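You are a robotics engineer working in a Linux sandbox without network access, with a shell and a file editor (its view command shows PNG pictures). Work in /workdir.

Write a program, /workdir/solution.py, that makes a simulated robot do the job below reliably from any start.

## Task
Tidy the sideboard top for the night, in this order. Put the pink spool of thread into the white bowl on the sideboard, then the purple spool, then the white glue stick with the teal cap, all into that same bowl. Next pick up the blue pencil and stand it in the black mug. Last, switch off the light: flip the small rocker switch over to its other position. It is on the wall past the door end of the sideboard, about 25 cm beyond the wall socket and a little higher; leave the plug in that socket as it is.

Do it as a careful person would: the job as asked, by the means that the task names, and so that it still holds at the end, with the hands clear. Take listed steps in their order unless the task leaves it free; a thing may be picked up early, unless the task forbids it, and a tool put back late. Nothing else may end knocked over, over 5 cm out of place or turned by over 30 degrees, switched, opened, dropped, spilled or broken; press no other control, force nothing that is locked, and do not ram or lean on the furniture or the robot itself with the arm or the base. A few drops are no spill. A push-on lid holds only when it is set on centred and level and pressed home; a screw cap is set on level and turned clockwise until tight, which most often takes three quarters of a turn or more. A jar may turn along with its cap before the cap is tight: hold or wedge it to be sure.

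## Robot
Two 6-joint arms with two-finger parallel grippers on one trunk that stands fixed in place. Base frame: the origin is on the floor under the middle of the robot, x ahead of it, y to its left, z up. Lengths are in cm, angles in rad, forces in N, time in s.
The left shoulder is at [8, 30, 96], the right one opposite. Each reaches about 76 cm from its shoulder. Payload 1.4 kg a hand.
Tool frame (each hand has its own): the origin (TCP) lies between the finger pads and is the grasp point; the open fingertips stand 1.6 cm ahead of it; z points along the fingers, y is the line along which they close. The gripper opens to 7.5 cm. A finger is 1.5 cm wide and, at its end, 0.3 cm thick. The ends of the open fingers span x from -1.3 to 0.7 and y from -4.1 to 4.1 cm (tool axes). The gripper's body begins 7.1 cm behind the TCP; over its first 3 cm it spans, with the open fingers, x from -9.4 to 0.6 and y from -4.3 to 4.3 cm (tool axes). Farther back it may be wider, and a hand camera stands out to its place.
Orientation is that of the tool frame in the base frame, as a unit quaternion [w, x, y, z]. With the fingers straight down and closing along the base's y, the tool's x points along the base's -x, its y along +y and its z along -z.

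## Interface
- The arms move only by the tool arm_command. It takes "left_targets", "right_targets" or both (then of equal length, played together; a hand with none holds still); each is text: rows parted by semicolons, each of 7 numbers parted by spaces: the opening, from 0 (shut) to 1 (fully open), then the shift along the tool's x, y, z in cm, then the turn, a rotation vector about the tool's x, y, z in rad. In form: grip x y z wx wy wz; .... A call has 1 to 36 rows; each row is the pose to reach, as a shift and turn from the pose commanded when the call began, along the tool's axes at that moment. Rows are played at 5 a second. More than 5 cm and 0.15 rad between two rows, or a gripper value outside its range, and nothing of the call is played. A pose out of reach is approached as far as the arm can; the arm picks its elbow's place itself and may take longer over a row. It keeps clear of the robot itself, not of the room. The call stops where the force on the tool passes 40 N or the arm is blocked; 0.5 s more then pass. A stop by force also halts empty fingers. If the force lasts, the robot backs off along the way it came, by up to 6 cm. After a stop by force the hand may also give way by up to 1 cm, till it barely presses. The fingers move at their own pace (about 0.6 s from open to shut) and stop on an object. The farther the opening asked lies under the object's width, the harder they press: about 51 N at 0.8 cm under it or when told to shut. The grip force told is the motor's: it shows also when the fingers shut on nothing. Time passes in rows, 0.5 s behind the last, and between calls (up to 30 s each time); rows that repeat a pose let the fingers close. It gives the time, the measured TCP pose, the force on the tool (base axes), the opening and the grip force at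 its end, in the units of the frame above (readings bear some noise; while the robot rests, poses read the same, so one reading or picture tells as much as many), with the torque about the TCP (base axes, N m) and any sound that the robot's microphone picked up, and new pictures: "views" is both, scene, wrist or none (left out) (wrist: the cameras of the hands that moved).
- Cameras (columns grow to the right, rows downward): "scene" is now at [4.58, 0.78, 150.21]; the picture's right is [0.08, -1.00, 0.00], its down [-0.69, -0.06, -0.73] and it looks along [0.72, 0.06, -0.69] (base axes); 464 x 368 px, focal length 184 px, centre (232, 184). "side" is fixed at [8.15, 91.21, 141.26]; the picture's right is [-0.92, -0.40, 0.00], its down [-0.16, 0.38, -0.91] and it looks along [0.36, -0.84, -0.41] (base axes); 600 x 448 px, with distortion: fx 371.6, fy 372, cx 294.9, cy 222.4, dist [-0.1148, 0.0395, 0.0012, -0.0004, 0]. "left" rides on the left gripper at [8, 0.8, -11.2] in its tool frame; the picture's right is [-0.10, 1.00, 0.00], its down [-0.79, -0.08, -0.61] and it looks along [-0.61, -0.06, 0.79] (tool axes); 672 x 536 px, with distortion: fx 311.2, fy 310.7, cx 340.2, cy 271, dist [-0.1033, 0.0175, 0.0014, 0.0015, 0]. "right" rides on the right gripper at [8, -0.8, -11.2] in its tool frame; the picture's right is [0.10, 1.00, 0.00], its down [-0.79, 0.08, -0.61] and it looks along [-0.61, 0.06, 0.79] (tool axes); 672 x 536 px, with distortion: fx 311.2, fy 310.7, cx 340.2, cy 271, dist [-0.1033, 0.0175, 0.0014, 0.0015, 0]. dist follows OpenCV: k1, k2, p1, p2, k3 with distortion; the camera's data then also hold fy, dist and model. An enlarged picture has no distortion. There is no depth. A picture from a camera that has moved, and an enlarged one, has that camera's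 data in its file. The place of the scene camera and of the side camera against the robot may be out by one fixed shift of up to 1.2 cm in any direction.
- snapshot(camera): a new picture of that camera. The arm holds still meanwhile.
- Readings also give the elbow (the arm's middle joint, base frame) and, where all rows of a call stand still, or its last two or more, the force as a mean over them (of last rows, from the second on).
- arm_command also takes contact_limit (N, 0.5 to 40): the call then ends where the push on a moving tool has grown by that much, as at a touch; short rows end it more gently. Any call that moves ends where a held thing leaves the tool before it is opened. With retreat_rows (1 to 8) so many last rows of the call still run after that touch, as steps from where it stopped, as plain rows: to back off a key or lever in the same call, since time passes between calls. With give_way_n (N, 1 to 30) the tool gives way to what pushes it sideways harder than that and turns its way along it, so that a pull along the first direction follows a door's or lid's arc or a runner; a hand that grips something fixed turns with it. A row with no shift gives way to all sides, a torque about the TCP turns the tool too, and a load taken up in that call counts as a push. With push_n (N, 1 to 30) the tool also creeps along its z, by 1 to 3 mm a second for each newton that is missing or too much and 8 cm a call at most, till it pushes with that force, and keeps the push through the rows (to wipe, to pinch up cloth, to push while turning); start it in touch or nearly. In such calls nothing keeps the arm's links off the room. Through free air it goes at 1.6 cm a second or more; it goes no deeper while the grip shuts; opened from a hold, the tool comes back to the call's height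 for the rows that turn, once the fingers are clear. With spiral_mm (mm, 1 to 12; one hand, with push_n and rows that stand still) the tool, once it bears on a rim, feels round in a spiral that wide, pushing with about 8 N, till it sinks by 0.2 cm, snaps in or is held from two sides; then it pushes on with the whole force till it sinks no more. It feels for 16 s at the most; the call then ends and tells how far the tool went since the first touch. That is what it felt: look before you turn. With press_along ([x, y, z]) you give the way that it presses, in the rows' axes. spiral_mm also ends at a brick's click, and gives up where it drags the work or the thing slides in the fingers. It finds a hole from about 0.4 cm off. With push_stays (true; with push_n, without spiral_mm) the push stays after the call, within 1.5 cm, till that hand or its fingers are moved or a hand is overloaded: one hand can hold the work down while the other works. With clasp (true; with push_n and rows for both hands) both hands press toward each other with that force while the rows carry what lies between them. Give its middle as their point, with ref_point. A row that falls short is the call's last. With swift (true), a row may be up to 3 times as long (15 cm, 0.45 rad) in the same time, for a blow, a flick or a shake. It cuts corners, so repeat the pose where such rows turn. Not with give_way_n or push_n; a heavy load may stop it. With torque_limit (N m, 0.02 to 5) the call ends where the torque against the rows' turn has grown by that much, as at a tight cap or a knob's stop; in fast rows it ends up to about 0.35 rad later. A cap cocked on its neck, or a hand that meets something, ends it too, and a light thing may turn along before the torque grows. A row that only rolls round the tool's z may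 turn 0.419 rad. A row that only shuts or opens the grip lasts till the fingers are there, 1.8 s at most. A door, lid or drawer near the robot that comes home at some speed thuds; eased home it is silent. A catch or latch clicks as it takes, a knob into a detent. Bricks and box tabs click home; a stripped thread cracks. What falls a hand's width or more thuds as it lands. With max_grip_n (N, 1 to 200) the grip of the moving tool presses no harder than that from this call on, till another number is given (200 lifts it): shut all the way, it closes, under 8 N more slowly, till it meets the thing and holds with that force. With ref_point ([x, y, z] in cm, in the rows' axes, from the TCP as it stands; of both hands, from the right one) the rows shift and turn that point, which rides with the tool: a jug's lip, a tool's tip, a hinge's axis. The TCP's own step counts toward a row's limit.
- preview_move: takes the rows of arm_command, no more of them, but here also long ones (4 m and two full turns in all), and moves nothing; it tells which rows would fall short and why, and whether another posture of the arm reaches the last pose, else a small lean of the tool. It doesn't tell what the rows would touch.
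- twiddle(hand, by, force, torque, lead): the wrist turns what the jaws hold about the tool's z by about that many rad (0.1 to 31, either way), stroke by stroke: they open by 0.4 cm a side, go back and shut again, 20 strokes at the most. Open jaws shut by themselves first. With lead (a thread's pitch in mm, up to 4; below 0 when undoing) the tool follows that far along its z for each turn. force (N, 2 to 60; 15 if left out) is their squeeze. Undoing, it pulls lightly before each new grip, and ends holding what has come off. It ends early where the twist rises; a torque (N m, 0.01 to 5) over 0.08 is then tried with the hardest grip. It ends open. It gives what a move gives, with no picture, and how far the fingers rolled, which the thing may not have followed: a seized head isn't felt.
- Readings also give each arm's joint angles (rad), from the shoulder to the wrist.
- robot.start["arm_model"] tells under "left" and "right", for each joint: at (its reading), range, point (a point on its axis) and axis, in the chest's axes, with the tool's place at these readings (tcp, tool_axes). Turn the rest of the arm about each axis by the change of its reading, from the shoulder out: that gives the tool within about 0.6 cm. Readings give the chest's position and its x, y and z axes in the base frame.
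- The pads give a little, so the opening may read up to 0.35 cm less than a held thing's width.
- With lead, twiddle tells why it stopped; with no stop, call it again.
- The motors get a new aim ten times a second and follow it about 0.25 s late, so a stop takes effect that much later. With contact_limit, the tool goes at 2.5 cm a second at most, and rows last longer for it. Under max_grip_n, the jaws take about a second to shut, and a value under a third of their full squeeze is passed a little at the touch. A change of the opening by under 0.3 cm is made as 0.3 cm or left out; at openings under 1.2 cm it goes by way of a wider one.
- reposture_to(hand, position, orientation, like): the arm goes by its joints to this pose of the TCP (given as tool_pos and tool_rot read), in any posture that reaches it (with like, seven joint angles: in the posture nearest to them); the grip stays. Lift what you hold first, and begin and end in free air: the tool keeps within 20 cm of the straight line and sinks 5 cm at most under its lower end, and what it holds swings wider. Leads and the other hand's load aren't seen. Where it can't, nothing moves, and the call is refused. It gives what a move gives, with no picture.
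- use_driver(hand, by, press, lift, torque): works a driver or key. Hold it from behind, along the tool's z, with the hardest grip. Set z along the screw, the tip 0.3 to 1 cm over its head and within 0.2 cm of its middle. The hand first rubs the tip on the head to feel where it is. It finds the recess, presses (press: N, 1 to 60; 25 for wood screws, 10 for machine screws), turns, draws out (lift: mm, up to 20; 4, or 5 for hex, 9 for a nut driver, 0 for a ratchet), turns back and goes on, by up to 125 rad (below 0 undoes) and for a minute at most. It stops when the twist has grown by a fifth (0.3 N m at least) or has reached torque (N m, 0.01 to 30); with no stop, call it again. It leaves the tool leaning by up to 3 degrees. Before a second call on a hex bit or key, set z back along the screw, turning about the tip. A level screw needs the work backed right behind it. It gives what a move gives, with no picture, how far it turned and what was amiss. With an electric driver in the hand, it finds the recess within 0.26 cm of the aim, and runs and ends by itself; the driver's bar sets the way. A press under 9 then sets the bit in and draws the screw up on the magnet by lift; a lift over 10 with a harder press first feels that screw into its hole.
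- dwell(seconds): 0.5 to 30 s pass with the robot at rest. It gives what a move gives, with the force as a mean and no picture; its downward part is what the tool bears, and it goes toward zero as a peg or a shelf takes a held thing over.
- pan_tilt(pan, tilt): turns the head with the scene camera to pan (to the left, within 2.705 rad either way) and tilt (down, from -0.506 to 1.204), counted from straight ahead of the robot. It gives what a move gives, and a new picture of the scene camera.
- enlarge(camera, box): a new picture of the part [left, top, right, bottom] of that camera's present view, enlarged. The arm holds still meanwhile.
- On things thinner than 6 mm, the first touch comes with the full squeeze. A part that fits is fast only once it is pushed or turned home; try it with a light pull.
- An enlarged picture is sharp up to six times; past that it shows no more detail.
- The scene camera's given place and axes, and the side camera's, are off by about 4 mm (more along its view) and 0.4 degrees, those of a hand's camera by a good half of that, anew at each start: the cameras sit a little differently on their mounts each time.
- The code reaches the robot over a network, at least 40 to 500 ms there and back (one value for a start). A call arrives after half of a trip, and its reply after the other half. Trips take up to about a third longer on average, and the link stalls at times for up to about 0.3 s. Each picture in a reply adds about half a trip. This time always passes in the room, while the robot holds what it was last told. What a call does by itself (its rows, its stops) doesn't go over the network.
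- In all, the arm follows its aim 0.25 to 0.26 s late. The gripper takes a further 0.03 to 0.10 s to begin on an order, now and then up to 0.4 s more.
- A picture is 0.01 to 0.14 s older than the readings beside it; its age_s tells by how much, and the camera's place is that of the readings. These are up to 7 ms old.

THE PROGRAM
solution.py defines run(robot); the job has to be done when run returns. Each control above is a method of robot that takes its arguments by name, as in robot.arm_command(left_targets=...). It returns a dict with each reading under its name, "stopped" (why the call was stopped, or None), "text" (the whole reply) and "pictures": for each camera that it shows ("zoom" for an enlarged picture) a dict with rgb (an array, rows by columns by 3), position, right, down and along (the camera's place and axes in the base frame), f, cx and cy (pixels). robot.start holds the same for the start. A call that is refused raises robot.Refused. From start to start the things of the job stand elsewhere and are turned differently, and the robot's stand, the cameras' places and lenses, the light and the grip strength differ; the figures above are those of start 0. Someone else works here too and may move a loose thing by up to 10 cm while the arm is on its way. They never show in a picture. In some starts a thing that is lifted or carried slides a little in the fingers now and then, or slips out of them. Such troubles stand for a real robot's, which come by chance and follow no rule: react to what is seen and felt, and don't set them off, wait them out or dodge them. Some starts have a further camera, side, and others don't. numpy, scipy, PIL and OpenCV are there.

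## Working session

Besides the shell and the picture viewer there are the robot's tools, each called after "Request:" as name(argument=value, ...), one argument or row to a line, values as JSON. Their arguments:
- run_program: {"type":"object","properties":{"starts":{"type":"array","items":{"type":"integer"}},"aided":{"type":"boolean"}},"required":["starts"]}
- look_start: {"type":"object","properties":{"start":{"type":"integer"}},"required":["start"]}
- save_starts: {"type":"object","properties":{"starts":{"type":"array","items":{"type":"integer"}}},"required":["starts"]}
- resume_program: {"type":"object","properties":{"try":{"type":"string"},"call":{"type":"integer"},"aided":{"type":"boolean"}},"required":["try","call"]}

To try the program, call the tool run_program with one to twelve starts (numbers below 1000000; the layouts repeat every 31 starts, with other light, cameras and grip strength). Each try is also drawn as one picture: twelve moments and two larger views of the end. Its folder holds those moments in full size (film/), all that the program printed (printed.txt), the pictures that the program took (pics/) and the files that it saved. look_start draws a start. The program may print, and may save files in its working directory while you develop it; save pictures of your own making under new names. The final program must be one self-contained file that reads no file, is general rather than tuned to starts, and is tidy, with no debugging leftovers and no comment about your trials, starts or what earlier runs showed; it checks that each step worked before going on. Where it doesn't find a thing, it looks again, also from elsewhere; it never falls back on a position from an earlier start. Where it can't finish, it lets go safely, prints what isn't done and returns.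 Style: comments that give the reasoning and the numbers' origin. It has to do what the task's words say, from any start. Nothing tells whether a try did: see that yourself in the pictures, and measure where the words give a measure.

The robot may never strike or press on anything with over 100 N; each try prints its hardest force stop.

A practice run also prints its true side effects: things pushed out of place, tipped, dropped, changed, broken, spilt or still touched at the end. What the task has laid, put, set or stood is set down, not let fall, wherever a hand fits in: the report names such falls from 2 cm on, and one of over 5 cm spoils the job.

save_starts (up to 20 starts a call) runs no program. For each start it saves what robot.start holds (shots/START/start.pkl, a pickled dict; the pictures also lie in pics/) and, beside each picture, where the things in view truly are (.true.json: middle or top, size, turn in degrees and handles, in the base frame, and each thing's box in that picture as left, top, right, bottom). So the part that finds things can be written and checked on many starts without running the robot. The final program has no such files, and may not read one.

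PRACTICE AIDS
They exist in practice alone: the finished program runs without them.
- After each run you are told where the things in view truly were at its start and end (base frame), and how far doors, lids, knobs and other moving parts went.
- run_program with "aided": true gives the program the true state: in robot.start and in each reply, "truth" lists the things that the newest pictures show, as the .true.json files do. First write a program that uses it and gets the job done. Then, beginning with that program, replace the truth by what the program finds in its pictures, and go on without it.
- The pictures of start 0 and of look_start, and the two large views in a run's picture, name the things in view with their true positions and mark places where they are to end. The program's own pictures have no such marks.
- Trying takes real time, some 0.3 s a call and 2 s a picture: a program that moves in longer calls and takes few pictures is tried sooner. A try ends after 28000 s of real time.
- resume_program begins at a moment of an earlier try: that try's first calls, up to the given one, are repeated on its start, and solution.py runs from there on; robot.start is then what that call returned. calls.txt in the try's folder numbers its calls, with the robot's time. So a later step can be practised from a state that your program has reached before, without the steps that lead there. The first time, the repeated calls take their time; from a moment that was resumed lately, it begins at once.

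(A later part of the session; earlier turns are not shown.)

```bash
cd /workdir && sed -n 1,520p dev/p2_job.py
```

```text
# ---------------------------------------------------------------- the arms

FULLY_OPEN = 7.5
JOINTS = [0, 1, 3, 4, 5, 6]  # the readings list a seventh, fixed joint


class Arm:
    """One arm with its hand and camera. Its poses are the readings, set right by what it saw."""

    def __init__(self, robot, side):
        self.robot, self.side, self.reading = robot, side, robot.start
        model, chest = robot.start["arm_model"][side], np.array(robot.start["chest position"])
        self.rest = np.array(model["at"])[JOINTS]
        self.limits = np.array(model["range"])[JOINTS].T
        self.pivots = np.array(model["point"])[JOINTS] + chest
        self.spins = unit(np.array(model["axis"])[JOINTS])
        self.rest_tcp = np.array(model["tcp"]) + chest
        self.rest_axes = Rotation.from_matrix(np.array(model["tool_axes"]).T).as_matrix()
        # The hand is truly turned by several degrees, as if each joint read a little off.
        self.bias = np.zeros(6)
        self.doubt = np.diag(np.radians([0.7, 2.2, 2.2, 2.2, 1.5, 3.0]) ** 2)  # its covariance
        self.offset = np.zeros(3)  # from the TCP as read to its place as the head would see it
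        self.located = False  # whether that offset has been measured
        self.opening = FULLY_OPEN  # as last asked
        self.held = None  # (name, Thing in tool axes)
        self.parked = False

    def read(self, key):
        return np.array(self.reading[f"{self.side}_{key}"], float)

    @property
    def position(self):
        return self.read("tool_pos") + self.offset

    @property
    def read_axes(self):
        w, x, y, z = self.read("tool_rot")
        return Rotation.from_quat([x, y, z, w]).as_matrix()

    @property
    def joint_axes(self):
        return self.chain(self.joints[None])[3][0]

    @property
    def twist(self):
        """The turn from the tool's axes as read to its true axes."""
        return turn(self.bias @ self.joint_axes)

    @property
    def axes(self):
        return self.twist @ self.read_axes

    @property
    def joints(self):
        return self.read("joint angles")[JOINTS]

    def facing(self, point):
        """The yaw in which the arm reaches out to a point."""
        return bearing(point - self.pivots[0])

    def chain(self, joints):
        """For rows of joint angles: the TCP, the tool's axes as read, the joints' pivots and axes."""
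        axes, shift, pivots, spins = np.eye(3)[None], np.zeros(3), [], []
        for angles, pivot, spin in zip((joints - self.rest).T, self.pivots, self.spins):
            moved = axes @ pivot + shift
            axes = axes @ turn(np.outer(angles, spin))
            shift = moved - axes @ pivot
            pivots.append(moved + self.offset + np.zeros_like(shift))
            spins.append(axes @ spin)
        return (axes @ self.rest_tcp + shift + self.offset, axes @ self.rest_axes,
                np.stack(pivots, 1), np.stack(spins, 1))

    def forward(self, joints):
        """The tool's true positions and axes for rows of joint angles, and the Jacobians."""
        positions, axes, pivots, spins = self.chain(joints)
        slopes = np.concatenate([np.cross(spins, positions[:, None] - pivots), 20 * spins], -1)
        return positions, turn(self.bias @ spins) @ axes, slopes

    def solve(self, positions, axes):
        """Joint angles for rows of poses, and their distance from the limits (-1: not reached)."""
        joints = np.tile(self.rest, (len(positions), 1))
        joints[:, 0] += self.spins[0, 2] * (self.facing(positions) - self.facing(self.rest_tcp))
        for _ in range(25):
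            reached, turned, slopes = self.forward(joints)
            # A turn weighs like a shift at 20 cm, about the hand's length.
            miss = np.hstack([positions - reached, 20 * turn_vector(axes @ turned.swapaxes(1, 2))])
            step = np.linalg.solve(slopes @ slopes.swapaxes(1, 2) + np.eye(6),
                                   slopes @ miss[..., None])[..., 0]
            joints = np.clip(joints + step / np.maximum(2 * abs(step).max(1, keepdims=True), 1),
                             *self.limits)
        slack = np.minimum(joints - self.limits[0], self.limits[1] - joints)
        # The arm is stretched at an elbow angle of 0.24, and weak and hard to steer near that.
        slack[:, 2] = np.minimum(slack[:, 2], 0.4 * (joints[:, 2] - 0.1))
        return joints, np.where(norm(miss) < 0.1, slack.min(1), -1.0)

    def command(self, rows, openings=None):
        openings = np.full(len(rows), self.opening) if openings is None else openings
        text = ";".join(" ".join(f"{value:.4f}" for value in (opening / FULLY_OPEN, *row))
                        for opening, row in zip(openings, rows))
        self.reading = self.robot.arm_command(**{f"{self.side}_targets": text})
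        self.parked = False

    def follow(self, positions, axes, pace):
        """Go along a finely sampled path (axes as read), at pace cm a row at most.

        The path is laid from the measured pose, so each move takes out the sag and lag that the
        one before has left.
        """
        turns = norm(turn_vector(axes[1:] @ axes[:-1].swapaxes(1, 2)))
        steps = np.maximum(norm(np.diff(positions, axis=0)) / pace, turns / min(0.04 * pace, 0.11))
        progress = np.concatenate([[0], np.cumsum(steps)])
        # The first and last rows are short, so that a held thing isn't jerked.
        ramp = np.arange(1, int(progress[-1]) + 4)
        strides = np.minimum(np.minimum(ramp, ramp[::-1]) / 3, 1)
        marks = np.searchsorted(progress, np.cumsum(strides) / strides.sum() * progress[-1])
        marks = np.append(np.minimum(marks[:-1], len(positions) - 1), len(positions) - 1)
        origin, frame = self.position, self.read_axes
        for chunk in np.array_split(marks, -(-len(marks) // 26)):  # under half a turn a call
            self.command(np.hstack([(positions[chunk] - origin) @ frame,
                                    turn_vector(frame.T @ axes[chunk])]))
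            origin, frame = positions[chunk[-1]], axes[chunk[-1]]
            self.check_hold()
            if self.reading["stopped"] or "out of reach" in self.reading["text"]:
                raise Setback(f"the {self.side} arm stopped: {self.reading['stopped'] or 'too far'}")

    def go(self, position, axes=None, pace=1.5):
        """Move in a straight line."""
        share = np.linspace(0, 1, 300)[:, None]
        swing = np.zeros(3) if axes is None else turn_vector(self.axes.T @ axes)
        self.follow(self.position + share * (position - self.position),
                    self.read_axes @ turn(share * swing), pace)

    def settle(self, position, axes, tolerance):
        """Take out what the joints' friction leaves of a move; it has a dead band of some mm."""
        for _ in range(3):
            miss = position - self.position
            if norm(miss * [1, 1, 0.6]) < tolerance:
                break
            self.go(position, axes)

    def feel(self, line, way, most, give=0.9, stride=0.7):
        """Go on through a point, by most at most, until something holds the hand back or clicks.

        The joints' friction reads like a force of up to 20 N, which drowns a light touch. But
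        they are soft, about 4 N a cm, so a touch shows as a lag of give behind the command.
        That lag is taken back, or the hand would lurch on when it lets go.
        """
        start, asked, lag = self.position, 0.0, 0.0

        def shift(vector):
            self.command(np.outer([0.3, 0.6, 0.85, 1], [*vector @ self.read_axes, 0, 0, 0]))

        while asked < most + give and lag < give:
            # Near the stretch a short step asks much of the joints, and a long one would swerve.
            step = np.clip(1.2 * (self.joints[2] - 0.35), 0.2, stride)
            shift(step * way + 0.5 * np.cross(way, np.cross(line - self.position, way)))
            asked += step
            lag = asked - (self.position - start) @ way
            if self.reading["stopped"] or "click" in str(self.reading.get("heard")):
                return
        shift(-lag * way)
        self.check_hold()

    def shut(self):
        self.opening = 0
        self.command(np.zeros((4, 6)))

    def let_go(self, opening, way_out):
        """Open slowly, so that a thing that leans on a finger is let down by it, and leave."""
        self.held, self.opening = None, opening
        openings = np.minimum(np.arange(self.read("opening") + 0.35, opening + 1, 0.35), opening)
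        self.command(np.zeros((len(openings), 6)), openings)
        self.go(way_out, pace=1.2)

    def holds(self, width):
        """Whether the fingers rest on something this thick; the pads give by up to 0.35 cm."""
        return 0.5 * width < self.read("opening") < 1.15 * width + 0.3

    def check_hold(self):
        if self.held and self.read("opening") < SHAPES[self.held[0]].radius:
            name, self.held = self.held[0], None
            raise Setback(f"the {name} slipped out of the fingers")

    def outline(self):
        """What rides with the tool, as groups of spheres in tool axes."""
        groups = list(hand_spheres(max(self.opening, self.read("opening"))))
        return groups + [thing_spheres(*self.held)] if self.held else groups

    def look(self, room):
        """Take a picture, and learn from it how the hand is truly turned (a Kalman filter)."""
        for _ in range(4):  # near the stretch the arm goes on swinging after a move
            before, self.reading = self.position, self.robot.dwell(seconds=0.5)
            if norm(self.position - before) < 0.2:
                break
        picture = self.robot.snapshot(camera=self.side)["pictures"][self.side]
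        # The joints' play and friction change their bias by some 0.3 degrees from look to look.
        doubt, spins = self.doubt + np.radians(0.3) ** 2 * np.eye(6), self.joint_axes
        spread = spins.T @ doubt @ spins
        steps = [np.radians(np.arange(-most, most + 1))
                 for most in np.ceil(2.5 * np.degrees(np.sqrt(spread.diagonal())))]
        correction, noise = align_with_room(self.own_view(picture), room,
                                            np.column_stack(grid(*steps)), spread)
        gain = doubt @ spins @ np.linalg.inv(spread + noise)
        self.bias, self.doubt = self.bias + gain @ correction, doubt - gain @ spins.T @ doubt
        return self.own_view(picture)

    def look_closer(self, view, centre, half):
        reply = self.robot.enlarge(camera=self.side, box=view.box_round(centre, half))
        return self.own_view(reply["pictures"]["zoom"])

    def own_view(self, picture):
        """The picture with its camera turned about the TCP, and shifted, to where it truly is."""
        view, position, axes = View(picture), self.position, self.axes
        view.position = position + self.twist @ (view.position - self.read("tool_pos"))
        view.axes = self.twist @ view.axes
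        left, right, rest = hand_spheres(self.read("opening"))
        for spheres in (left, right, rest[rest[:, 2] > -10], *self.outline()[3:]):
            view.mask_out(np.column_stack([position + spheres[:, :3] @ axes.T, spheres[:, 3]]))
        return view


@dataclass(frozen=True)
class Plan:
    """A pose at which a hand takes or leaves a thing, and the place from which it comes in."""
    cost: float
    arm: Arm
    position: np.ndarray
    axes: np.ndarray
    entry: np.ndarray

    def following(self, before, after):
        """The same plan for a thing that has shifted and turned a little."""
        spin = turn(np.cross(before.axis, after.axis) * np.sign(before.axis @ after.axis) * UP)
        position = after.centre + spin @ (self.position - before.centre)
        return replace(self, position=position, axes=spin @ self.axes,
                       entry=position + spin @ (self.entry - self.position))


# ---------------------------------------------------------------- what is where

WORK_MIDDLE = np.array([48.0, 15.0, TOP])  # the part of the top that the arms can reach
WORK_HALF = np.array([24.0, 40.0, 6.0])


class World:
    """The things' places, as the head measures them, and the room that they leave."""

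    def __init__(self):
        self.things = {}
        self.footing = []  # places at which things stood at first, and which are thus on the top
        self.iron = None  # points of its outline
        self.wall = None  # a Thing whose axis points into the wall
        self.room = np.eye(3)  # the room's axes

    def inside(self, name, vessel):
        return (name != vessel and name in self.things and vessel in self.things
                and norm(flat(self.things[name].centre - self.things[vessel].centre))
                < SHAPES[vessel].radius)

    def astray(self, name):
        """Whether a thing is clearly seen outside its vessel."""
        thing, vessel = self.things.get(name), vessel_for(name)
        return bool(thing and thing.score > 0.8 and vessel in self.things
                    and not self.inside(name, vessel))

    def update(self, name, thing):
        """Take over a thing's new place; a vessel takes along what is in it."""
        shift = thing.centre - self.things[name].centre
        for other in [other for other in self.things if self.inside(other, name)]:
            self.things[other] = self.things[other].shifted(shift)
        self.things[name] = thing

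    def register(self, arm, view, name, seen):
        """Reconcile what a hand's camera saw with what was known. Returns whether it had moved.

        Things rest on the top, so a difference in height is the hand's own. So is a small
        difference sideways, whereas a large one means that the thing was moved.
        """
        known, shape = self.things[name], SHAPES[name]
        height = TOP + (shape.length / 2 if seen.upright else shape.radius)
        aside = flat(known.centre - seen.centre)
        # Until the first look the errors of head and hand, 2 and 2.5 cm at worst, are unknown.
        moved = (norm(aside) > (DRIFT if arm.located else 4.5)
                 or abs(known.axis @ seen.axis) < 0.98)
        shift = (height - seen.centre[2]) * UP + (0 if moved else aside)
        arm.offset, view.position = arm.offset + shift, view.position + shift
        self.update(name, seen.shifted(shift))
        return moved

    def from_iron(self, points):
        """How far points lie outside the iron's outline."""
        if self.iron is None:
            return np.full(points.shape[:-1], 99.0)
        sides = heading(np.arange(16) * np.pi / 8).T
        return (points @ sides - (self.iron @ sides).max(0)).max(-1)

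    def from_bowl(self, points):
        """The distance to the bowl's shell, which is 0.3 cm thick."""
        away, height = norm(flat(points - self.things[BOWL].centre)), points[..., 2] - TOP
        gaps = []
        for start, (run, rise) in zip(BOWL_PROFILE, np.diff(BOWL_PROFILE, axis=0)):
            out, up = away - start[0], height - start[1]
            share = np.clip((out * run + up * rise) / (run ** 2 + rise ** 2), 0, 1)
            gaps.append(np.hypot(out - share * run, up - share * rise))
        return np.min(gaps, 0) - 0.1

    def clearance(self, positions, axes, spheres, ignore=()):
        """For each pose, the least gap between spheres that ride with the tool and all else."""
        points = positions[:, None] + spheres[:, :3] @ axes.swapaxes(1, 2)
        height = points[..., 2] - TOP

        def beyond(side, end):
            return np.hypot(side.clip(0), end.clip(0)) + np.maximum(side, end).clip(None, 0)

        iron = self.from_iron(points)
        # Fingertips, and what they hold, have to come near the top.
        gaps = [height + 2.0 * (spheres[:, 2] > -4), beyond(iron, height - IRON_BODY),
                beyond(iron + 3.5, height - IRON_HANDLE)]
        if self.wall:
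            gaps.append((self.wall.centre - points) @ self.wall.axis - 1)
        for name, thing in self.things.items():
            if name in ignore:
                continue
            if name == BOWL:
                gaps.append(self.from_bowl(points))
                continue
            offset = points - thing.centre
            along = offset @ thing.axis
            away = np.sqrt(np.maximum(np.einsum("...i,...i", offset, offset) - along ** 2, 0))
            gap = beyond(away - SHAPES[name].radius, abs(along) - SHAPES[name].length / 2)
            # Brushing what lies in the bowl does little harm, and the mug's handle is on one
            # side only, so these count as farther off.
            gaps.append(gap + 0.7 * self.inside(name, BOWL))
            if name == MUG:
                gaps.append(beyond(away - MUG_HANDLE, height - SHAPES[MUG].length + 1) + 1)
        return (np.min(gaps, 0) - spheres[:, 3]).min(1)

    def search(self, view, name, near=None, within=99.0):
        """Look for one thing in one picture, anywhere or within a distance of a place."""
        if name in (BOWL, MUG):
            if near is None:
                return find_vessel(view, name, WORK_MIDDLE, WORK_HALF[:2])
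            return find_vessel(view, name, near, (within, within))

        def allowed(place):  # the iron's dial and buttons are as teal as the glue stick's cap
            return (self.from_iron(place) > 0 and (abs(place - WORK_MIDDLE) < WORK_HALF + 8).all()
                    and (near is None or norm(flat(place - near)) < within))

        if name == PENCIL:
            vivid, pale = SHAPES[name].saturations
            found = find_pencil(view, vivid) or find_pencil(view, pale)
        else:
            found = find_cylinder(view, name, allowed)
        home = vessel_for(name)
        pixel = find_within(view, name, home, self.things[home]) if home in self.things else None
        if pixel is None:
            return found
        vessel = self.things[home].centre
        if name == PENCIL:
            return Thing(flat(vessel) + (TOP + MUG_FLOOR + SHAPES[name].length / 2) * UP, UP)
        # A clear fit goes first: the tall glue stick may also show in front of the bowl's mouth.
        if found and found.score > 0.8:
            sight = view.position - found.centre
            inside = norm(flat(found.centre - vessel)) < SHAPES[BOWL].radius
            return found.shifted(inside * BOWL_FLOOR * sight / sight[2])
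        # What shows of a thing in the bowl is its near side, at about the height of its colour.
        middle = TOP + BOWL_FLOOR + SHAPES[name].length / 2
        place = view.at_height(pixel, middle + np.mean(SHAPES[name].parts[0][1:]))
        place = flat(place - vessel) + unit(flat(vessel - view.position))
        return Thing(flat(vessel) + place * min(1, 3.5 / norm(place)) + middle * UP, UP, 0.75)

    def notice(self, view, names):
        """Note which of these things a hand's camera clearly sees in a new place, if any."""
        moved = False
        for name in filter(self.things.get, names):
            known = self.things[name].centre
            found = self.search(view, name, known, 11)
            if (found and found.score > 0.8 and norm(found.centre - view.position) < 35
                    and norm(flat(found.centre - known)) > DRIFT):
                self.update(name, found)
                moved = True
        return moved

    def find_again(self, view, name):
        """Look for a thing at its known place, and as far round it as it may have been moved."""
        known = self.things[name]
        seen = self.search(view, name, known.centre, 15)
        if name in (PINK, PURPLE) and known.upright and not (seen and seen.score > 0.85):
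            return find_spool_top(view, known.centre) or seen
        return seen


def vessel_for(name):
    return MUG if name == PENCIL else BOWL


# ---------------------------------------------------------------- choosing poses

HOVER = 7.0  # from this far above a grasp the camera sees the thing clear of the fingers
# Above the middle, so that a thing hangs straight; on the glue stick also above the spools.
GRIP_HEIGHT = {PINK: 3.1, PURPLE: 3.1, GLUE: 6.2}
PENCIL_GRIPS = (3.6, 5.0)  # from its middle; 12.2 cm or more below keep the fingers off the mug
APPROACH_PLAY, RELEASE_PLAY = 2.4, 1.0  # by how much the fingers open wider than the thing
PENCIL_RELEASE = 6.0  # an opening at which the lower finger has handed the pencil to the rim


def cheapest(arm, positions, axes, entries, costs, surcharge=None, limit=np.inf):
    """The cheapest of the poses that the arm can take, if it costs less than the limit.

    A price on joints near their stops is added, and the surcharge, a function of the poses.
    Both take long to work out, so the poses go in batches, the most promising first.
    """
    order, best = np.argsort(costs), None
    for batch in np.array_split(order, max(len(order) // 100, 1)):
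        batch = batch[costs[batch] < limit]
        total = costs[batch]
        if surcharge and len(batch):
            total = total + surcharge(positions[batch], axes[batch], entries[batch])
        batch, total = batch[total < limit], total[total < limit]
        if len(batch):
            slack = arm.solve(np.vstack([positions[batch], entries[batch]]),
                              np.vstack([axes[batch]] * 2))[1].reshape(2, -1).min(0)
            total = total + np.where(slack > 0.05, 20 * (0.28 - slack).clip(0) ** 2, np.inf)
            if total.min() < limit:
                limit, index = total.min(), batch[total.argmin()]
                best = Plan(limit, arm, positions[index], axes[index], entries[index])
    return best


def crowding(world, spheres, wanted, ignore):
    """A price on coming nearer to things than wanted, on the way in; infinite for a collision."""
    def price(positions, axes, entries):
        gap = np.min([world.clearance(positions + share * (entries - positions), axes, spheres,
                                      ignore) for share in (0, 0.3, 1)], 0)
        return np.where(gap > 0.1, 2 * (wanted - gap).clip(0) ** 2, np.inf)
    return price


def plan_bowl(world, arm, name, held, limit):
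    """Where in the bowl, and how, to set down what the hand holds (given in tool axes)."""
    bowl = world.things[BOWL].centre
    spots = np.vstack([np.zeros(3), 1.2 * heading(np.arange(6) * np.pi / 3),
                       2.3 * heading(np.arange(12) * np.pi / 6)])
    # In steps of 10 degrees from the tilt at which the thing stands upright.
    tilts = np.arctan2(held.axis[0], -held.axis[2]) % np.radians(10) + np.radians(range(-10, 60, 10))
    swing, tilt, spot = grid(np.radians(np.arange(-80, 81, 20)), tilts, range(len(spots)))
    axes, spot = hand_axes(arm.facing(bowl) + swing, tilt), spots[spot]
    body = thing_spheres(name, held)
    positions = flat(bowl + spot - axes @ held.centre)
    # Lower the thing until one of its edges meets the bowl's inside.
    edges = positions[:, None] + body[body[:, 3] == 0, :3] @ axes.swapaxes(1, 2)
    bottom = TOP + np.interp(norm(flat(edges - bowl)), *BOWL_PROFILE.T)
    positions[:, 2] = (bottom - edges[..., 2]).max(1)
    lowest = edges[..., 2].min(1) + positions[:, 2] - TOP
    entries = positions + np.outer(SHAPES[BOWL].length + 2.5 - lowest, UP)
    # It should rest on the floor, on its end or on its side, so that it has nowhere to fall.
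    lean = np.arccos(abs(axes @ held.axis)[:, 2].clip(0, 1))
    costs = 0.2 * swing ** 2 + 1.5 * (lowest - 0.7).clip(0) + 4 * np.minimum(lean, np.pi / 2 - lean)
    if name != GLUE:
        # Leave a spot for what follows: three things in a ring stand 4 cm apart. The first goes
        # on the near side, so that the tall stick hides neither spool from the head.
        taken = [thing.centre - bowl for other, thing in world.things.items()
                 if other != name and world.inside(other, BOWL)]
        room = np.min([norm(flat(spots - place)) + 0 * spot[:, :1]
                       for place in (*taken, spot[:, None])], 0).max(1)
        costs += 3 * (3.9 - room).clip(0) + (0 if taken else 0.2 * (spot[:, 0] + 2.3))
    of_hand = crowding(world, np.vstack(hand_spheres(width(name, held) + RELEASE_PLAY)),
                       1.5, [name])
    of_body = crowding(world, body, 1.6, [name, BOWL])
    return cheapest(arm, positions, axes, entries, costs,
                    lambda *poses: of_hand(*poses) + of_body(*poses), limit)


def plan_mug(world, arm, name, held, limit):
    """How to stand the held pencil in the mug.

    It leans sideways, onto one finger, which lets it down on the rim as the hand opens. Were it
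    to tip over freely, its foot would skid across the mug and leave it far from upright.
    """
    mug = world.things[MUG].centre
    down = held.axis * np.sign(held.axis[0])  # the end on the camera's side goes in
    foot = held.centre + SHAPES[name].length / 2 * down
    # Leaning it forward as well lifts the camera, which hangs under the hand, off the top.
    swing, forward, side = grid(np.radians(np.arange(-90, 91, 15)), np.radians([0, 7, 14, 21]),
                                np.radians([-14, 14]))
    yaw = arm.facing(mug) + swing
    axes = (turn(side[:, None] * heading(yaw))
            @ hand_axes(yaw, np.pi / 2 - np.arctan2(down[2], down[0]) - forward))
    # The foot enters at the mug's middle. At the end the shaft is 1.2 cm short of the rim.
    slope = flat(axes @ down) / (axes @ down)[:, 2:]
    aside = ((MUG_INSIDE - SHAPES[name].radius - 1.2) * unit(slope)
             - (SHAPES[MUG].length - MUG_FLOOR) * slope)
    positions = flat(mug) + aside + (TOP + MUG_FLOOR) * UP - axes @ foot
    entries = flat(mug) + (TOP + SHAPES[MUG].length + 2.5) * UP - axes @ foot
    return cheapest(arm, positions, axes, entries, 0.4 * swing ** 2 + 12 * forward ** 2,
                    crowding(world, np.vstack(hand_spheres(PENCIL_RELEASE)), 2.2, [name]), limit)


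def plan_leaving(world, arm, name, held, limit=np.inf):
    return (plan_mug if name == PENCIL else plan_bowl)(world, arm, name, held, limit)


def plan_sight(world, arm, vessel, yaw):
    """A pose, near this yaw, from which the hand's camera has a vessel's whole rim in view."""
    rim = world.things[vessel].centre + SHAPES[vessel].length / 2 * UP
    swing, tilt, height = grid(np.radians(np.arange(-60, 61, 20)),
                               np.radians(np.arange(10, 51, 10)), np.arange(14, 23, 2.0))
    axes = hand_axes(yaw + swing, tilt)
    # Clear of the fingers, the camera sees from 3 degrees behind their direction to 33 ahead.
    cameras = rim + height[:, None] * (UP - np.tan(tilt + 0.25)[:, None] * heading(yaw + swing))
    positions = cameras - axes @ HAND_CAMERA
    costs = 0.5 * swing ** 2 + 2 * (tilt - 0.55) ** 2 + 0.05 * height
    ignore = [arm.held[0]] if arm.held else []
    return cheapest(arm, positions, axes, positions, costs,
                    crowding(world, np.vstack(arm.outline()), 3 if arm.located else 5, ignore))


def in_tool_axes(thing, position, axes):
```

```bash
cd /workdir && sed -n 521,1100p dev/p2_job.py
```

```text
    """A thing as the hand will hold it: closing, the fingers centre and straighten it."""
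    axis = thing.axis @ axes
    axis = unit(axis * ([0, 1, 0] if abs(axis[1]) > 0.7 else [1, 0, 1]))
    centre = (thing.centre - position) @ axes
    return Thing(centre * [1, 0, 1], axis)


def width(name, held):
    """How far apart a held thing keeps the fingers."""
    return SHAPES[name].length if abs(held.axis[1]) > 0.7 else 2 * SHAPES[name].radius


def grasp_families(name, thing):
    """The ways to take a thing. Each gives poses that hold it alike, and a price on each pose."""
    if thing.upright:
        yaw = np.radians(np.arange(-180, 180, 10))
        for tilt in np.radians(range(0, 51, 10)):
            # The fingers reach farther to the side away from the camera, so aim 0.3 cm short.
            places = flat(thing.centre - 0.3 * heading(yaw)) + (TOP + GRIP_HEIGHT[name]) * UP
            yield places, yaw, tilt, 0.4 * (tilt - 0.3) ** 2
        return
    # The closing fingers turn a light thing into line, so in a tight spot they may come askew.
    along, askew = grid(bearing(thing.axis) + np.array([0, np.pi]), np.radians(range(-20, 21, 10)))
    tilts = np.radians(range(-20, 21, 10) if name == PENCIL else range(-20, 51, 10))
    for tilt in tilts:
        tips = 1.6 * np.cos(tilt) + 0.75 * abs(np.sin(tilt))  # their lowest corner, below the TCP
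        if name == PENCIL:
            # Grips nearer to the lower end only serve to fetch it out of a tight spot.
            for grip, extra in (*product(PENCIL_GRIPS, [0]), *product((0, -3, -5.5), [1.5])):
                places = flat(thing.centre + grip * heading(along)) + (TOP + tips) * UP
                yield places, along + askew, tilt, 5 * askew ** 2 + 0.3 * (tilt + 0.6) + extra
            continue
        # A spool that has rolled up to something is taken by its two ends.
        for yaw in [along + askew] + [along + askew + np.pi / 2] * (name != GLUE):
            places = flat(thing.centre - 0.3 * heading(yaw)) + (TOP + tips + 0.3) * UP
            yield places, yaw, tilt, 5 * askew ** 2 + 0.4 * (tilt - 0.3) ** 2


def plan_grasp(world, arms, name, failed=()):
    """The hand and pose for taking a thing that are best for taking and for leaving it.

    Poses turned like one of the failed plans cost extra, so that a mishap isn't just repeated.
    """
    thing, plans = world.things[name], []
    for arm, (positions, yaw, tilt, costs) in product(arms, grasp_families(name, thing)):
        axes = hand_axes(yaw, tilt)
        opening = width(name, in_tool_axes(thing, positions[0], axes[0])) + APPROACH_PLAY
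        price = crowding(world, np.vstack(hand_spheres(opening)), 2.0, [name])
        swing = np.angle(np.exp(1j * (yaw - arm.facing(thing.centre))))
        costs = costs + 0.1 * swing ** 2 + 0.3 * arm.parked
        for plan in failed:
            costs += 2 * np.exp(-(norm(turn_vector(axes @ plan.axes.T)) / 0.35) ** 2)
        plans.append(cheapest(arm, positions, axes, positions + HOVER * UP, costs,
                              lambda *poses: 2 * price(*poses)))
    plans = sorted(filter(None, plans), key=lambda plan: plan.cost)
    if not plans:
        return None
    # Where no grasp suits the vessel, the safest one serves to put the thing in a better place.
    best = replace(plans[0], cost=plans[0].cost + 5)
    for plan in plans:
        held = in_tool_axes(thing, plan.position, plan.axes)
        if leaving := plan_leaving(world, plan.arm, name, held, best.cost - plan.cost):
            best = replace(plan, cost=plan.cost + leaving.cost)
    return best


def plan_top(world, arms, grasp):
    """Where on the top to put down what was taken by this plan, so that it is easy to retake."""
    arm, (name, held) = grasp.arm, grasp.arm.held
    # The top is convex, so all that lies between places where things have stood is on it.
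    middle = np.mean(world.footing, 0)
    spots = np.array([middle + share * ((one + other) / 2 - middle) for share in (0.5, 0.85)
                      for one, other in combinations_with_replacement(world.footing, 2)])
    room = np.min([world.from_iron(spots)] + [norm(flat(spots - thing.centre)) - SHAPES[other].radius
                                              for other, thing in world.things.items()], 0)
    spheres = [*hand_spheres(width(name, held) + APPROACH_PLAY), thing_spheres(name, held)]
    best, limit = grasp, np.inf
    for swing in np.radians(np.arange(-90, 91, 30)):
        spin = arm.facing(spots) + swing - bearing(np.cross(grasp.axes[:, 1], UP))
        axes = turn(np.outer(spin, UP)) @ grasp.axes
        positions = flat(spots - axes @ held.centre) + grasp.position[2] * UP
        plan = cheapest(arm, positions, axes, positions + HOVER * UP, -0.05 * room,
                        crowding(world, np.vstack(spheres), 2.5, [name]))
        if plan:
            afterwards = copy(world)
            afterwards.things = {**world.things, name: held.placed(plan.position, plan.axes)}
            retake = plan_grasp(afterwards, arms, name)
            if retake and plan.cost + retake.cost < limit:
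                best, limit = plan, plan.cost + retake.cost
    return best


def plan_route(world, arm, position, axes):
    """The tool's poses on the way to a pose: the flattest arc over the things that keeps clear."""
    goal, slack = arm.solve(position[None], axes[None])
    if slack[0] < 0:
        raise Setback(f"the {arm.side} arm can't reach {np.round(position)}")
    share = np.linspace(0, 1, 400)[:, None]
    spheres, best = np.vstack(arm.outline()), (-np.inf, None)
    for lift, lead in product((0, 0.06, 0.12, 0.2, 0.3, 0.45), (0, 0.2)):
        # Swinging the shoulder back lifts the hand in any posture; lead lifts it before it leaves.
        onward = np.clip((share - lead) / (1 - 2 * lead), 0, 1)
        joints = arm.joints + onward * (goal - arm.joints)
        joints[:, 1] -= lift * np.minimum(np.sin(np.pi * share[:, 0]) * (1 + 3.5 * lead), 1)
        gaps = world.clearance(*arm.forward(joints[::7])[:2], spheres)
        # Near its ends the way can't be freer than they are.
        wanted = np.minimum(2.5 if arm.located else 5, np.minimum(
            gaps[0] + 8 * share[::7, 0], gaps[-1] + 8 * (1 - share[::7, 0])) - 0.3)
        best = max(best, ((gaps - wanted).min(), joints), key=lambda pair: pair[0])
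        if best[0] >= 0:
            break
    if best[0] < -1.8:
        raise Setback(f"no free way for the {arm.side} arm to {np.round(position)}")
    return arm.chain(best[1])[:2]


# ---------------------------------------------------------------- the job

# Where a hand waits (place, yaw, tilt), out of the head camera's view of the top and the switch.
PARKING = {"left": ((25, 55, 105), 0.7, 0.45), "right": ((36, -40, 101), -0.3, 0.45)}
# Places from which a hand's camera looks over the top for a thing that the head doesn't see.
LOOKOUTS = (("right", (38, -4, 100), 0.7, 0.35), ("left", (42, 18, 101), -0.3, 0.3),
            ("left", (42, 38, 101), 0.2, 0.3), ("right", (48, -12, 101), 0.4, 0.5))
HEAD_ON_TOP = (0.2, 0.95)  # pan and tilt that bring the work to the picture's middle
ATTEMPTS = 6


class Job:
    def __init__(self, robot):
        self.robot, self.world = robot, World()
        self.arms = {side: Arm(robot, side) for side in ("left", "right")}
        self.tried = []  # the Plans by which a hand went for the present thing, the latest last

    # ---- moving and looking

    def travel(self, arm, position, axes):
        for other in self.arms.values():
            if other is not arm:
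                self.park(other)
        arm.follow(*plan_route(self.world, arm, position, axes), 2.0 if arm.held else 3.2)

    def park(self, arm):
        if not arm.parked:
            place, yaw, tilt = PARKING[arm.side]
            route = plan_route(self.world, arm, place + arm.offset, hand_axes(yaw, tilt))
            arm.follow(*route, 3.2)
            arm.parked = True

    def clear_view(self):
        for arm in self.arms.values():
            self.park(arm)

    def prepare(self):
        """Learn the room's axes and the hands' twists, and clear the view."""
        world = self.world
        yaws = np.outer(np.radians(np.arange(-40, 41)), UP)
        view = View(self.robot.start["pictures"]["scene"])
        world.room = turn(-align_with_room(view, np.eye(3), yaws, np.eye(3))[0] * UP)
        for arm in self.arms.values():
            # Straight up first: the hand starts low, and maybe beside the mug.
            arm.go(arm.position + (98.5 - arm.position[2]) * UP)
            arm.look(world.room)
            self.park(arm)
        world.wall = self.find_switch()[0]

    def head_view(self, pan, tilt):
        return View(self.robot.pan_tilt(pan=pan, tilt=tilt)["pictures"]["scene"])

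    def head_closer(self, view, centre, half):
        reply = self.robot.enlarge(camera="scene", box=view.box_round(centre, half))
        return View(reply["pictures"]["zoom"])

    def survey(self, needed):
        """Find everything anew with the head; look with the hands for needed things it misses."""
        world = self.world
        self.clear_view()
        whole = self.head_view(*HEAD_ON_TOP)
        # Two halves that overlap by a pencil's length; enlarged, a spool is some 25 px wide.
        views = [self.head_closer(whole, WORK_MIDDLE + [0, side * 16, 3], (22, 24, 3))
                 for side in (-1, 1)]
        world.iron, world.things = find_iron(whole), {}
        for name in (BOWL, MUG, *ORDER):
            if found := best_of(world.search(view, name) for view in views):
                world.things[name] = found
        world.footing = world.footing or [thing.centre for thing in world.things.values()]
        for side, place, yaw, tilt in LOOKOUTS:
            if all(name in world.things for name in needed):
                break
            arm = self.arms[side]
            arm.opening = FULLY_OPEN
            self.travel(arm, place + arm.offset, hand_axes(yaw, tilt))
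            view = arm.look(world.room)
            for name in needed:
                if name not in world.things and (thing := world.search(view, name)):
                    world.things[name] = thing
        return [name for name in needed if name not in world.things]

    def measure_vessel(self, view, vessel):
        """The bowl or mug as a hand's camera sees it, if it sees it well."""
        seen = find_vessel(view, vessel, self.world.things[vessel].centre, (12, 12),
                           np.arange(-2.75, 2.8, 0.25))
        return seen if seen and seen.score > 0.5 else None

    def sight_vessel(self, arm, vessel, yaw):
        """Look down on the bowl or mug, to learn where the hand is against it."""
        for _ in range(3):
            plan = plan_sight(self.world, arm, vessel, yaw)
            if plan is None:
                raise Setback(f"the {arm.side} hand can't look into the {vessel}")
            self.travel(arm, plan.position, plan.axes)
            view = arm.look(self.world.room)
            seen = self.measure_vessel(view, vessel)
            if seen and not self.world.register(arm, view, vessel, seen):
                arm.located = True
                return
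            if not (seen or self.vessel_moved(vessel)):
                break
        raise Setback(f"the {vessel} is no longer where it was")

    def vessel_moved(self, vessel):
        """Whether the head sees the bowl or mug in a new place, which is then noted."""
        known = self.world.things[vessel].centre
        view = self.head_closer(self.head_view(*HEAD_ON_TOP), known, (18, 18, 4))
        seen = self.world.search(view, vessel, known, 12)
        moved = seen and seen.score > 0.5 and norm(seen.centre - known) > 1.5
        if moved:
            self.world.update(vessel, seen)
        return moved

    def inspect(self, arm, name):
        """Measure a thing and its neighbours from above. Returns whether any of them had moved."""
        world, shape = self.world, SHAPES[name]
        view = arm.look(world.room)
        seen = world.find_again(view, name)
        if seen is None:
            raise Setback(f"the {name} is no longer where it was")
        if name != PENCIL:
            colour = seen.centre + np.mean(shape.parts[0][1:]) * seen.axis
            seen = size_up(arm.look_closer(view, colour, 2.6), name, seen) or seen
        moved = world.register(arm, view, name, seen)
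        return world.notice(view, [other for other in SHAPES if other != name]) or moved

    # ---- taking and leaving

    def pick(self, name):
        """Take a thing, and return the arm that holds it."""
        world, failed = self.world, list(self.tried)
        for _ in range(7):
            plan, expected = plan_grasp(world, self.arms.values(), name, failed), world.things[name]
            if plan is None:
                raise Setback(f"there is no free way to grasp the {name}")
            self.tried.append(plan)
            arm = plan.arm
            held = in_tool_axes(expected, plan.position, plan.axes)
            arm.opening = width(name, held) + APPROACH_PLAY
            if not arm.located:
                self.sight_vessel(arm, BOWL, arm.facing(world.things[BOWL].centre))
                continue
            self.travel(arm, plan.entry, plan.axes)
            if self.inspect(arm, name):
                continue
            plan = self.tried[-1] = plan.following(expected, world.things[name])
            if self.descend(plan, name):
                return arm
            arm.go(plan.entry)
            self.inspect(arm, name)
        raise Setback(f"the {name} doesn't stay in one place")

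    def descend(self, plan, name):
        """Go down on a thing and lift it. Returns False if it was moved meanwhile."""
        world, arm, thing = self.world, plan.arm, self.world.things[name]
        # Stage by stage, each joint keeps its direction and with that its lag.
        for above in (HOVER - 2, 2.5):
            arm.go(plan.position + above * UP, plan.axes)
        view = arm.look(world.room)
        seen = world.find_again(view, name)
        if seen and seen.score > 0.88 and norm(seen.centre - thing.centre) < 1.2:
            arm.offset = arm.offset + flat(thing.centre - seen.centre)
        elif not still_shows(view, name, thing):
            return False
        arm.go(plan.position + 1.2 * UP, plan.axes, 0.8)
        if name == PENCIL:
            # The pencil is so thin that the fingertips have to feel for the top.
            arm.feel(plan.position, -UP, 3.2)
            arm.offset = arm.offset + (plan.position[2] - arm.position[2]) * UP
        else:
            arm.go(plan.position, plan.axes, 0.8)
            arm.settle(plan.position, plan.axes, 0.3)
        held = in_tool_axes(thing, arm.position, arm.axes)
        arm.shut()
        if not arm.holds(width(name, held)):
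            arm.let_go(width(name, held) + APPROACH_PLAY, plan.entry)
            raise Setback(f"the fingers missed the {name}")
        arm.held = name, held
        del world.things[name]
        arm.go(plan.entry, pace=1.2)
        return True

    def come_over_vessel(self, arm):
        """Bring the held thing above its vessel, and return the plan for setting it down."""
        world, name = self.world, arm.held[0]
        vessel = vessel_for(name)
        for _ in range(4):
            plan, expected = plan_leaving(world, arm, *arm.held), world.things[vessel]
            if plan is None:
                raise Setback(f"there is no free way into the {vessel}")
            # With the fingers more than 45 degrees from straight down, the camera looks past it.
            if plan.axes[2, 2] > -0.7:
                self.sight_vessel(arm, vessel, bearing(np.cross(plan.axes[:, 1], UP)))
            if norm(world.things[vessel].centre - expected.centre) > 0.1:
                continue
            self.travel(arm, plan.entry, plan.axes)
            view = arm.look(world.room)
            seen = self.measure_vessel(view, vessel)
            moved = world.register(arm, view, vessel, seen) if seen else self.vessel_moved(vessel)
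            if not (moved or world.notice(view, (PINK, PURPLE))):
                return plan
        raise Setback(f"the {vessel} doesn't stay in one place")

    @staticmethod
    def set_down(plan):
        """Lower the held thing until it rests. Returns False if it does so much too early."""
        arm, rise = plan.arm, plan.entry - plan.position
        # Stages of about 3 cm bound the force on anything that is in the way to some 12 N.
        for above in np.linspace(rise[2], 1.5, round(rise[2] / 3) + 1)[1:]:
            arm.go(plan.position + rise * above / rise[2], plan.axes, 0.7)
            if arm.position[2] > plan.position[2] + above + 1.5:
                return False
        arm.feel(plan.position, -UP, 4.0)
        return True

    def place(self, arm):
        """Set the held thing down in its vessel."""
        plan = self.come_over_vessel(arm)
        name, held = arm.held
        arm.go(plan.entry - 0.6 * UP, plan.axes)
        arm.settle(plan.entry - 1.0 * UP, plan.axes, 0.5)
        if not self.set_down(plan):
            arm.go(plan.entry)
            raise Setback(f"the {name} met something on its way into the {vessel_for(name)}")
        self.world.things[name] = held.placed(arm.position, arm.axes)
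        if name == PENCIL:  # it stands between the fingers, so they leave along their pads
            arm.let_go(PENCIL_RELEASE, plan.position + plan.axes @ [-3.5, 0, -3.5])
        else:
            arm.let_go(width(name, held) + RELEASE_PLAY, plan.entry)

    def recover(self):
        """Put a thing that is still held down on the top, and get the hands clear."""
        for arm in self.arms.values():
            if arm.held:
                plan = plan_top(self.world, self.arms.values(), self.tried[-1])
                self.travel(arm, plan.entry, plan.axes)
                self.set_down(plan)
                arm.let_go(width(*arm.held) + APPROACH_PLAY, plan.entry)
            elif not arm.parked and arm.position[2] < TOP + 12:
                arm.go(flat(arm.position) + (TOP + 12) * UP)

    def put_away(self, name):
        """Bring one thing into its vessel. Returns whether it is seen there."""
        vessel, self.tried = vessel_for(name), []
        for attempt in range(ATTEMPTS + 1):
            try:
                self.recover()
                if attempt or name not in self.world.things or vessel not in self.world.things:
                    missing = self.survey([BOWL, vessel, name])
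                    if missing:
                        print(f"Not seen anywhere: {', '.join(missing)}")
                        return False
                if self.world.inside(name, vessel):
                    return True
                if attempt < ATTEMPTS:
                    self.place(self.pick(name))
            except (Setback, self.robot.Refused) as setback:
                print(f"Setback with the {name}: {setback}")
        return False

    # ---- the switch

    def find_switch(self):
        """The switch's plate and its rocker's lean as the head sees them, or (None, None)."""
        room = self.world.room
        for pan in (-0.4, -0.75, 0.0):
            whole = self.head_view(pan, 0.45)
            # The wall lies just within the arms' reach, a switch at about elbow height above it.
            near = np.array([74.0, 70 * np.tan(pan), 118.0])
            wide = self.head_closer(whole, near, (1, 28, 22))
            for _ in range(3):
                rough = find_plate(wide, room, near, (28, 22), np.arange(-15, 16, 3), 0.05, 0.2)
                if rough is None:
                    break
                view = self.head_closer(whole, rough.centre, (1, 8, 8))
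                plate = find_plate(view, room, rough.centre, (2, 2), np.arange(-8, 8.1, 0.5),
                                   0.04, 0.08)
                lean = rocker_lean(view, room, plate) if plate else None
                if lean is not None and 0.25 < abs(lean) < 1.3:  # 7 degrees on 5.5 cm are 0.67 cm
                    return plate, lean
                wide.mask_out(np.array([[*rough.centre, 0.7 * PLATE]]))  # the socket is as large
        return None, None

    def press_rocker(self, plate, lean):
        """Press the half of the rocker that stands out, with the shut fingers, until it clicks."""
        world, arm, inward = self.world, self.arms["right"], plate.axis
        arm.opening = 0
        spot = plate.centre + np.sign(lean) * 0.28 * ROCKER[1] * UP - ROCKER_PROUD * inward
        # Pointing upwards brings the wrist nearer to the shoulder's height, and so reaches farther.
        swing, tilt = grid(np.radians(np.arange(-20, 21, 5)), np.radians(np.arange(85, 126, 5)))
        axes = hand_axes(bearing(inward) + swing, tilt)
        positions = spot - axes @ np.array([0.0, 0.0, 1.6]) - np.outer(0.7 * abs(np.cos(tilt)), inward)
        # The head's measure of the wall's distance is rough, so plan as deep as the arm can go.
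        for depth in np.arange(3, -5, -0.5):
            plan = cheapest(arm, positions + depth * inward, axes, positions - 5 * inward,
                            (tilt - np.pi / 2) ** 2 + swing ** 2)
            if plan:
                break
        else:
            raise Setback("the switch is out of reach")
        touch = plan.position - depth * inward
        # The camera is below the fingers and looks upwards, so it sees the plate from lower down.
        self.travel(arm, touch - 11 * inward - 5 * UP, plan.axes)
        for back, within in ((11, 6), (5.5, 2)):
            arm.go(touch - back * inward - 0.45 * back * UP, plan.axes)
            view = arm.look_closer(arm.look(world.room), plate.centre, (1, 5 + within, 5 + within))
            seen = find_plate(view, world.room, plate.centre, (within, within),
                              np.arange(-within, within, 0.2), 0.012, 0.06)
            if seen is None:
                raise Setback("the hand doesn't see the switch")
            arm.offset = arm.offset + plate.centre - seen.centre
        arm.go(touch - 3.5 * inward, plan.axes)
        arm.go(touch - 1.5 * inward, plan.axes)
        arm.settle(touch - 1.2 * inward, plan.axes, 0.35)
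        # Along its length the arm is stiff, so a stride is shorter than the rocker's travel.
        arm.feel(touch, inward, 3.5, give=2.5, stride=0.3)
        arm.go(arm.position - 2.5 * inward, pace=0.3)
        arm.go(touch - 10 * inward)

    def flip_switch(self):
        """Returns whether the rocker is seen in its other position."""
        before = None
        for attempt in range(ATTEMPTS + 1):
            try:
                self.clear_view()
                plate, lean = self.find_switch()
                if plate is None:
                    print("Not seen anywhere: light switch")
                    return False
                before, self.world.wall = before or lean, plate
                if lean * before < 0:
                    return True
                if attempt < ATTEMPTS:
                    self.press_rocker(plate, lean)
            except (Setback, self.robot.Refused) as setback:
                print(f"Setback with the switch: {setback}")
        return False


def run(robot):
    job, left = Job(robot), [*ORDER, SWITCH]
    try:
        job.prepare()
        for _ in range(2 * len(left)):
            if not (job.flip_switch() if left[0] == SWITCH else job.put_away(left[0])):
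                break
            # A thing that the head sees outside its vessel again goes back in before the next.
            left = [name for name in ORDER if name not in left and job.world.astray(name)] + left[1:]
            if not left:
                break
        job.recover()
        job.clear_view()
    except (Setback, robot.Refused) as setback:
        print(f"Stopped: {setback}")
    print("Not done: " + ", ".join(left) if left else "All done.")
```

```bash
cd /workdir && cat dev/replay.py dev/show.py tr.sh ov.sh; ls runs | tail -12; ./tr.sh 012_start22 45 66 | cut -c1-200
```

```text
"""replay(run): re-executes the run's own solution on its log; returns the state at every picture"""
import copy, os, types, sys
from lg import *
class End(BaseException): pass
def replay(run, upto=10**9):
    cache=f'/workdir/runs/{run}/states.pkl'
    L=[l for l in load(run) if l[0]!='preview_move']
    if os.path.exists(cache): return L,pickle.load(open(cache,'rb'))
    src=open(f'/workdir/runs/{run}/solution.py').read().split("\nexec(open(")[0]
    m=types.ModuleType('old');sys.modules['old']=m;exec(src,m.__dict__)
    def dec(r):
        r=dict(r)
        if r.get('pictures'): r['pictures']={c:pic(r,c) for c in r['pictures']}
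        return r
    S={'n':0};states={}
    def snap():
        j=S.get('job')
        if not j: return
        tt=lambda t:(t.centre.copy(),t.axis.copy(),t.score)
        states[S['n']]=dict(things={k:tt(t) for k,t in j.world.things.items()},iron=j.world.iron,room=j.world.room,wall=j.world.wall and tt(j.world.wall),
          arms={k:dict(twist=a.twist,offset=a.offset,opening=a.opening,located=a.located,parked=a.parked,held=a.held and (a.held[0],tt(a.held[1])),reading={q:v for q,v in a.reading.items() if q not in('pictures','truth')}) for k,a in j.arms.items()})
    class Fake:
        class Refused(Exception): pass
        start=dec(L[0][2])
        def __getattr__(s,name):
            def f(**k):
                if S['n'] not in states: snap()
                S['n']+=1
                if S['n']>=len(L) or L[S['n']][0]!=name: print('diverged at',S['n']);raise End
                return dec(L[S['n']][2])
            return f
    oi=m.Job.__init__
    def init(s,r): oi(s,r);S['job']=s
    m.Job.__init__=init
    ol=m.Arm.look
    def look(a,*x,**k): v=ol(a,*x,**k);snap();return v
    m.Arm.look=look
    m.print=lambda *a:None
    try: m.run(Fake())
    except End: pass
    pickle.dump(states,open(cache,'wb'))
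    return L,states
def restore(L,states,n):
    """world, arms and view (of call n's picture) in the present code"""
    import sol
    st=states[n];T=lambda t:sol.Thing(*t)
    w=sol.World();w.things={k:T(t) for k,t in st['things'].items()};w.iron=st['iron'];w.room=st['room'];w.wall=st['wall'] and T(st['wall'])
    arms={}
    for k,d in st['arms'].items():
        a=sol.Arm(Rb(L[0][2]),k);a.__dict__.update(d);a.held=d['held'] and (d['held'][0],T(d['held'][1]));arms[k]=a
    cam=L[n][1].get('camera','scene');view=None
    if L[n][2].get('pictures'):
        p=pic(L[n][2]);view=arms[cam].own_view(p) if cam in arms else sol.View(p)
    return w,arms,view
if __name__=='__main__':
    for r in sys.argv[1:]: replay(r)
import sys; from lg import *
# show.py run cols scale n1 n2 ... : pictures of those calls
run=sys.argv[1];L=load(run);L=[l for l in L if l[0]!='preview_move'];fs=[]
for n in sys.argv[4:]:
    p=pic(L[int(n)][2]);f=f'/tmp/{run[4:]}_{n}.png';cv2.imwrite(f,p['rgb'][...,::-1]);fs.append(f)
import subprocess;subprocess.run(['python3','/workdir/mont.py',sys.argv[2],sys.argv[3],*fs])
#!/bin/bash
# tr.sh run from to : compact trace
awk -v a=$2 -v b=$3 '{ if (match($0,/^\[ *[0-9]+/)) n=substr($0,2,RLENGTH-1)+0; if (n>=a && n<=b) print }' runs/$1/trace.txt | grep -v 'dwell\|snapshot\|enlarge\|pan_tilt' | sed -e 's/ t= *[0-9.]*\]/]/; s/  */ /g; s/ax\[0\. 0\. 1\.\] //; s/(0\.[0-9]s)//; s/ gf=[0-9.]*//; s/stopped in //; s/(left hand)//; s/(right hand)//; s/contact_limit/cl/' | cut -c1-190
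#!/bin/bash
# overview of a batch
for d in runs/$1_*; do echo "== ${d#runs/}"; grep 'MOVED\|SETBACK\|STOP\|REFUSED' $d/trace.txt | sed 's/ t= *[0-9.]*\]/]/; s/  */ /g' | cut -c1-130; grep -o 'feel ended [-0-9.]*' $d/trace.txt | cut -d' ' -f3 | tr '\n' ' '; echo; done
011_start18
011_start19
011_start20
011_start9
012_start14
012_start18
012_start21
012_start22
012_start23
012_start24
012_start25
012_start26
[ 45] r rows=20 pos=[ 36.35 -42.37 99.81] F=[ 3. -1. 2.] open=3.86 
[ 48] survey missing=[]
 bowl: [43.8 9.15 83.05] s0.94 err[-0.2 -0.85 0.05]
 mug: [53.1 35.7 84.75] s0.71 err[-0.05 -0.88 0.05]
 pink spool: [41.99 8.2 82.65] s0.75 err[-0.21 -0.7 0.05]
 purple spool: [38.92 -5.93 82.15] s0.86 err[-0.28 -0.93 0.05]
 glue stick: [33.62 -1.56 84.85] s0.94 err[-0.28 -0.86 0.05]
 pencil: [36.67 25.96 80.4 ] ax[-0.32 -0.95 -0. ] s1.00 err[-0.23 -0.74 0. ] 
[ 48] put_away pink spool -> True (2.5s)
[ 48] ======== purple spool
[ 48] plan_grasp left [38.69 -5.74 83.1 ] yt(-40, 20) $1.29 
[ 48] travel left [42.8 9.7 94.4] yt(-29, 30)
[ 49] l rows=20 pos=[42.9 9.99 94.73] F=[-2. 2. 1.] open=5.2 
[ 51] look twist=[ 0.78 -3.35 -0.85] bias=[-0.5 -1.1 -1.1 -1.1 -1. 0.3] yt(-29, 30) 
[ 51] measure bowl: [44.63 10.2 82.04] s0.89 err[ 0.63 0.2 -0.96] 
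[ 51] register bowl moved=False offset=[-0.83 -1.05 1.01] 
[ 51] plan_grasp left [38.69 -5.74 83.1 ] yt(-40, 20) $0.99 
[ 51] travel left [38.69 -5.74 90.1 ] yt(-40, 20)
[ 52] l rows=8 pos=[38.8 -5.46 90.06] F=[-5. 6. -1.] open=5.2 
[ 54] look twist=[ 1.03 -3.2 -1.07] bias=[-0.5 -1.1 -1.1 -1.1 -0.9 0.4] yt(-40, 20) 
[ 54] spool_top [ 0.54 -0. -0. ] 
[ 55] size_up purple spool: None from purple spool: [39.46 -5.93 82.15] s0.90 err[ 0.26 -0.93 0.05] 
[ 55] register purple spool moved=False offset=[-1.37 -1.05 1.01] 
[ 55] notice False 
[ 55] inspect moved=False purple spool: [38.92 -5.93 82.15] s0.90 err[-0.28 -0.93 0.05] 
[ 55] descend left [38.69 -5.74 83.1 ] yt(-40, 20) $0.99
[ 56] l rows=4 pos=[38.69 -5.92 88.45] F=[-3. 4. 1.] open=5.2 
[ 57] l rows=4 pos=[38.69 -5.96 85.74] F=[-0. -0. 2.] open=5.2 
[ 59] look twist=[ 1.09 -3.28 -1. ] bias=[-0.5 -1.1 -1.1 -1.1 -0.9 0.4] yt(-40, 21) 
[ 59] spool_top None 
[ 59] still_shows False 
[ 59] descend -> False held=None 
[ 60] l rows=5 pos=[38.55 -5.6 88.44] F=[ 2. -2. -1.] open=5.2 
[ 62] look twist=[ 0.9 -3.14 -0.96] bias=[-0.5 -1.1 -1.1 -1.1 -0.7 0.3] yt(-40, 19) 
[ 62] spool_top [ 0.18 0. -0. ] 
[ 63] size_up purple spool: None from purple spool: [39.1 -5.93 82.15] s0.90 err[-0.1 -0.93 0.05] 
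[ 63] register purple spool moved=False offset=[-1.55 -1.05 1.01] 
[ 63] notice False 
[ 63] inspect moved=False purple spool: [38.92 -5.93 82.15] s0.90 err[-0.28 -0.93 0.05] 
[ 63] plan_grasp left [38.69 -5.74 83.1 ] yt(-40, 20) $0.99 
[ 63] travel left [38.69 -5.74 90.1 ] yt(-40, 20)
[ 64] l rows=3 pos=[38.68 -5.74 89.98] F=[-0. -0. -2.] open=5.2 
[ 66] look twist=[ 0.79 -3.05 -0.77] bias=[-0.4 -1. -1. -1. -0.7 0.2] yt(-40, 20) 
[ 66] spool_top [ 0. 0.18 -0. ] 
```

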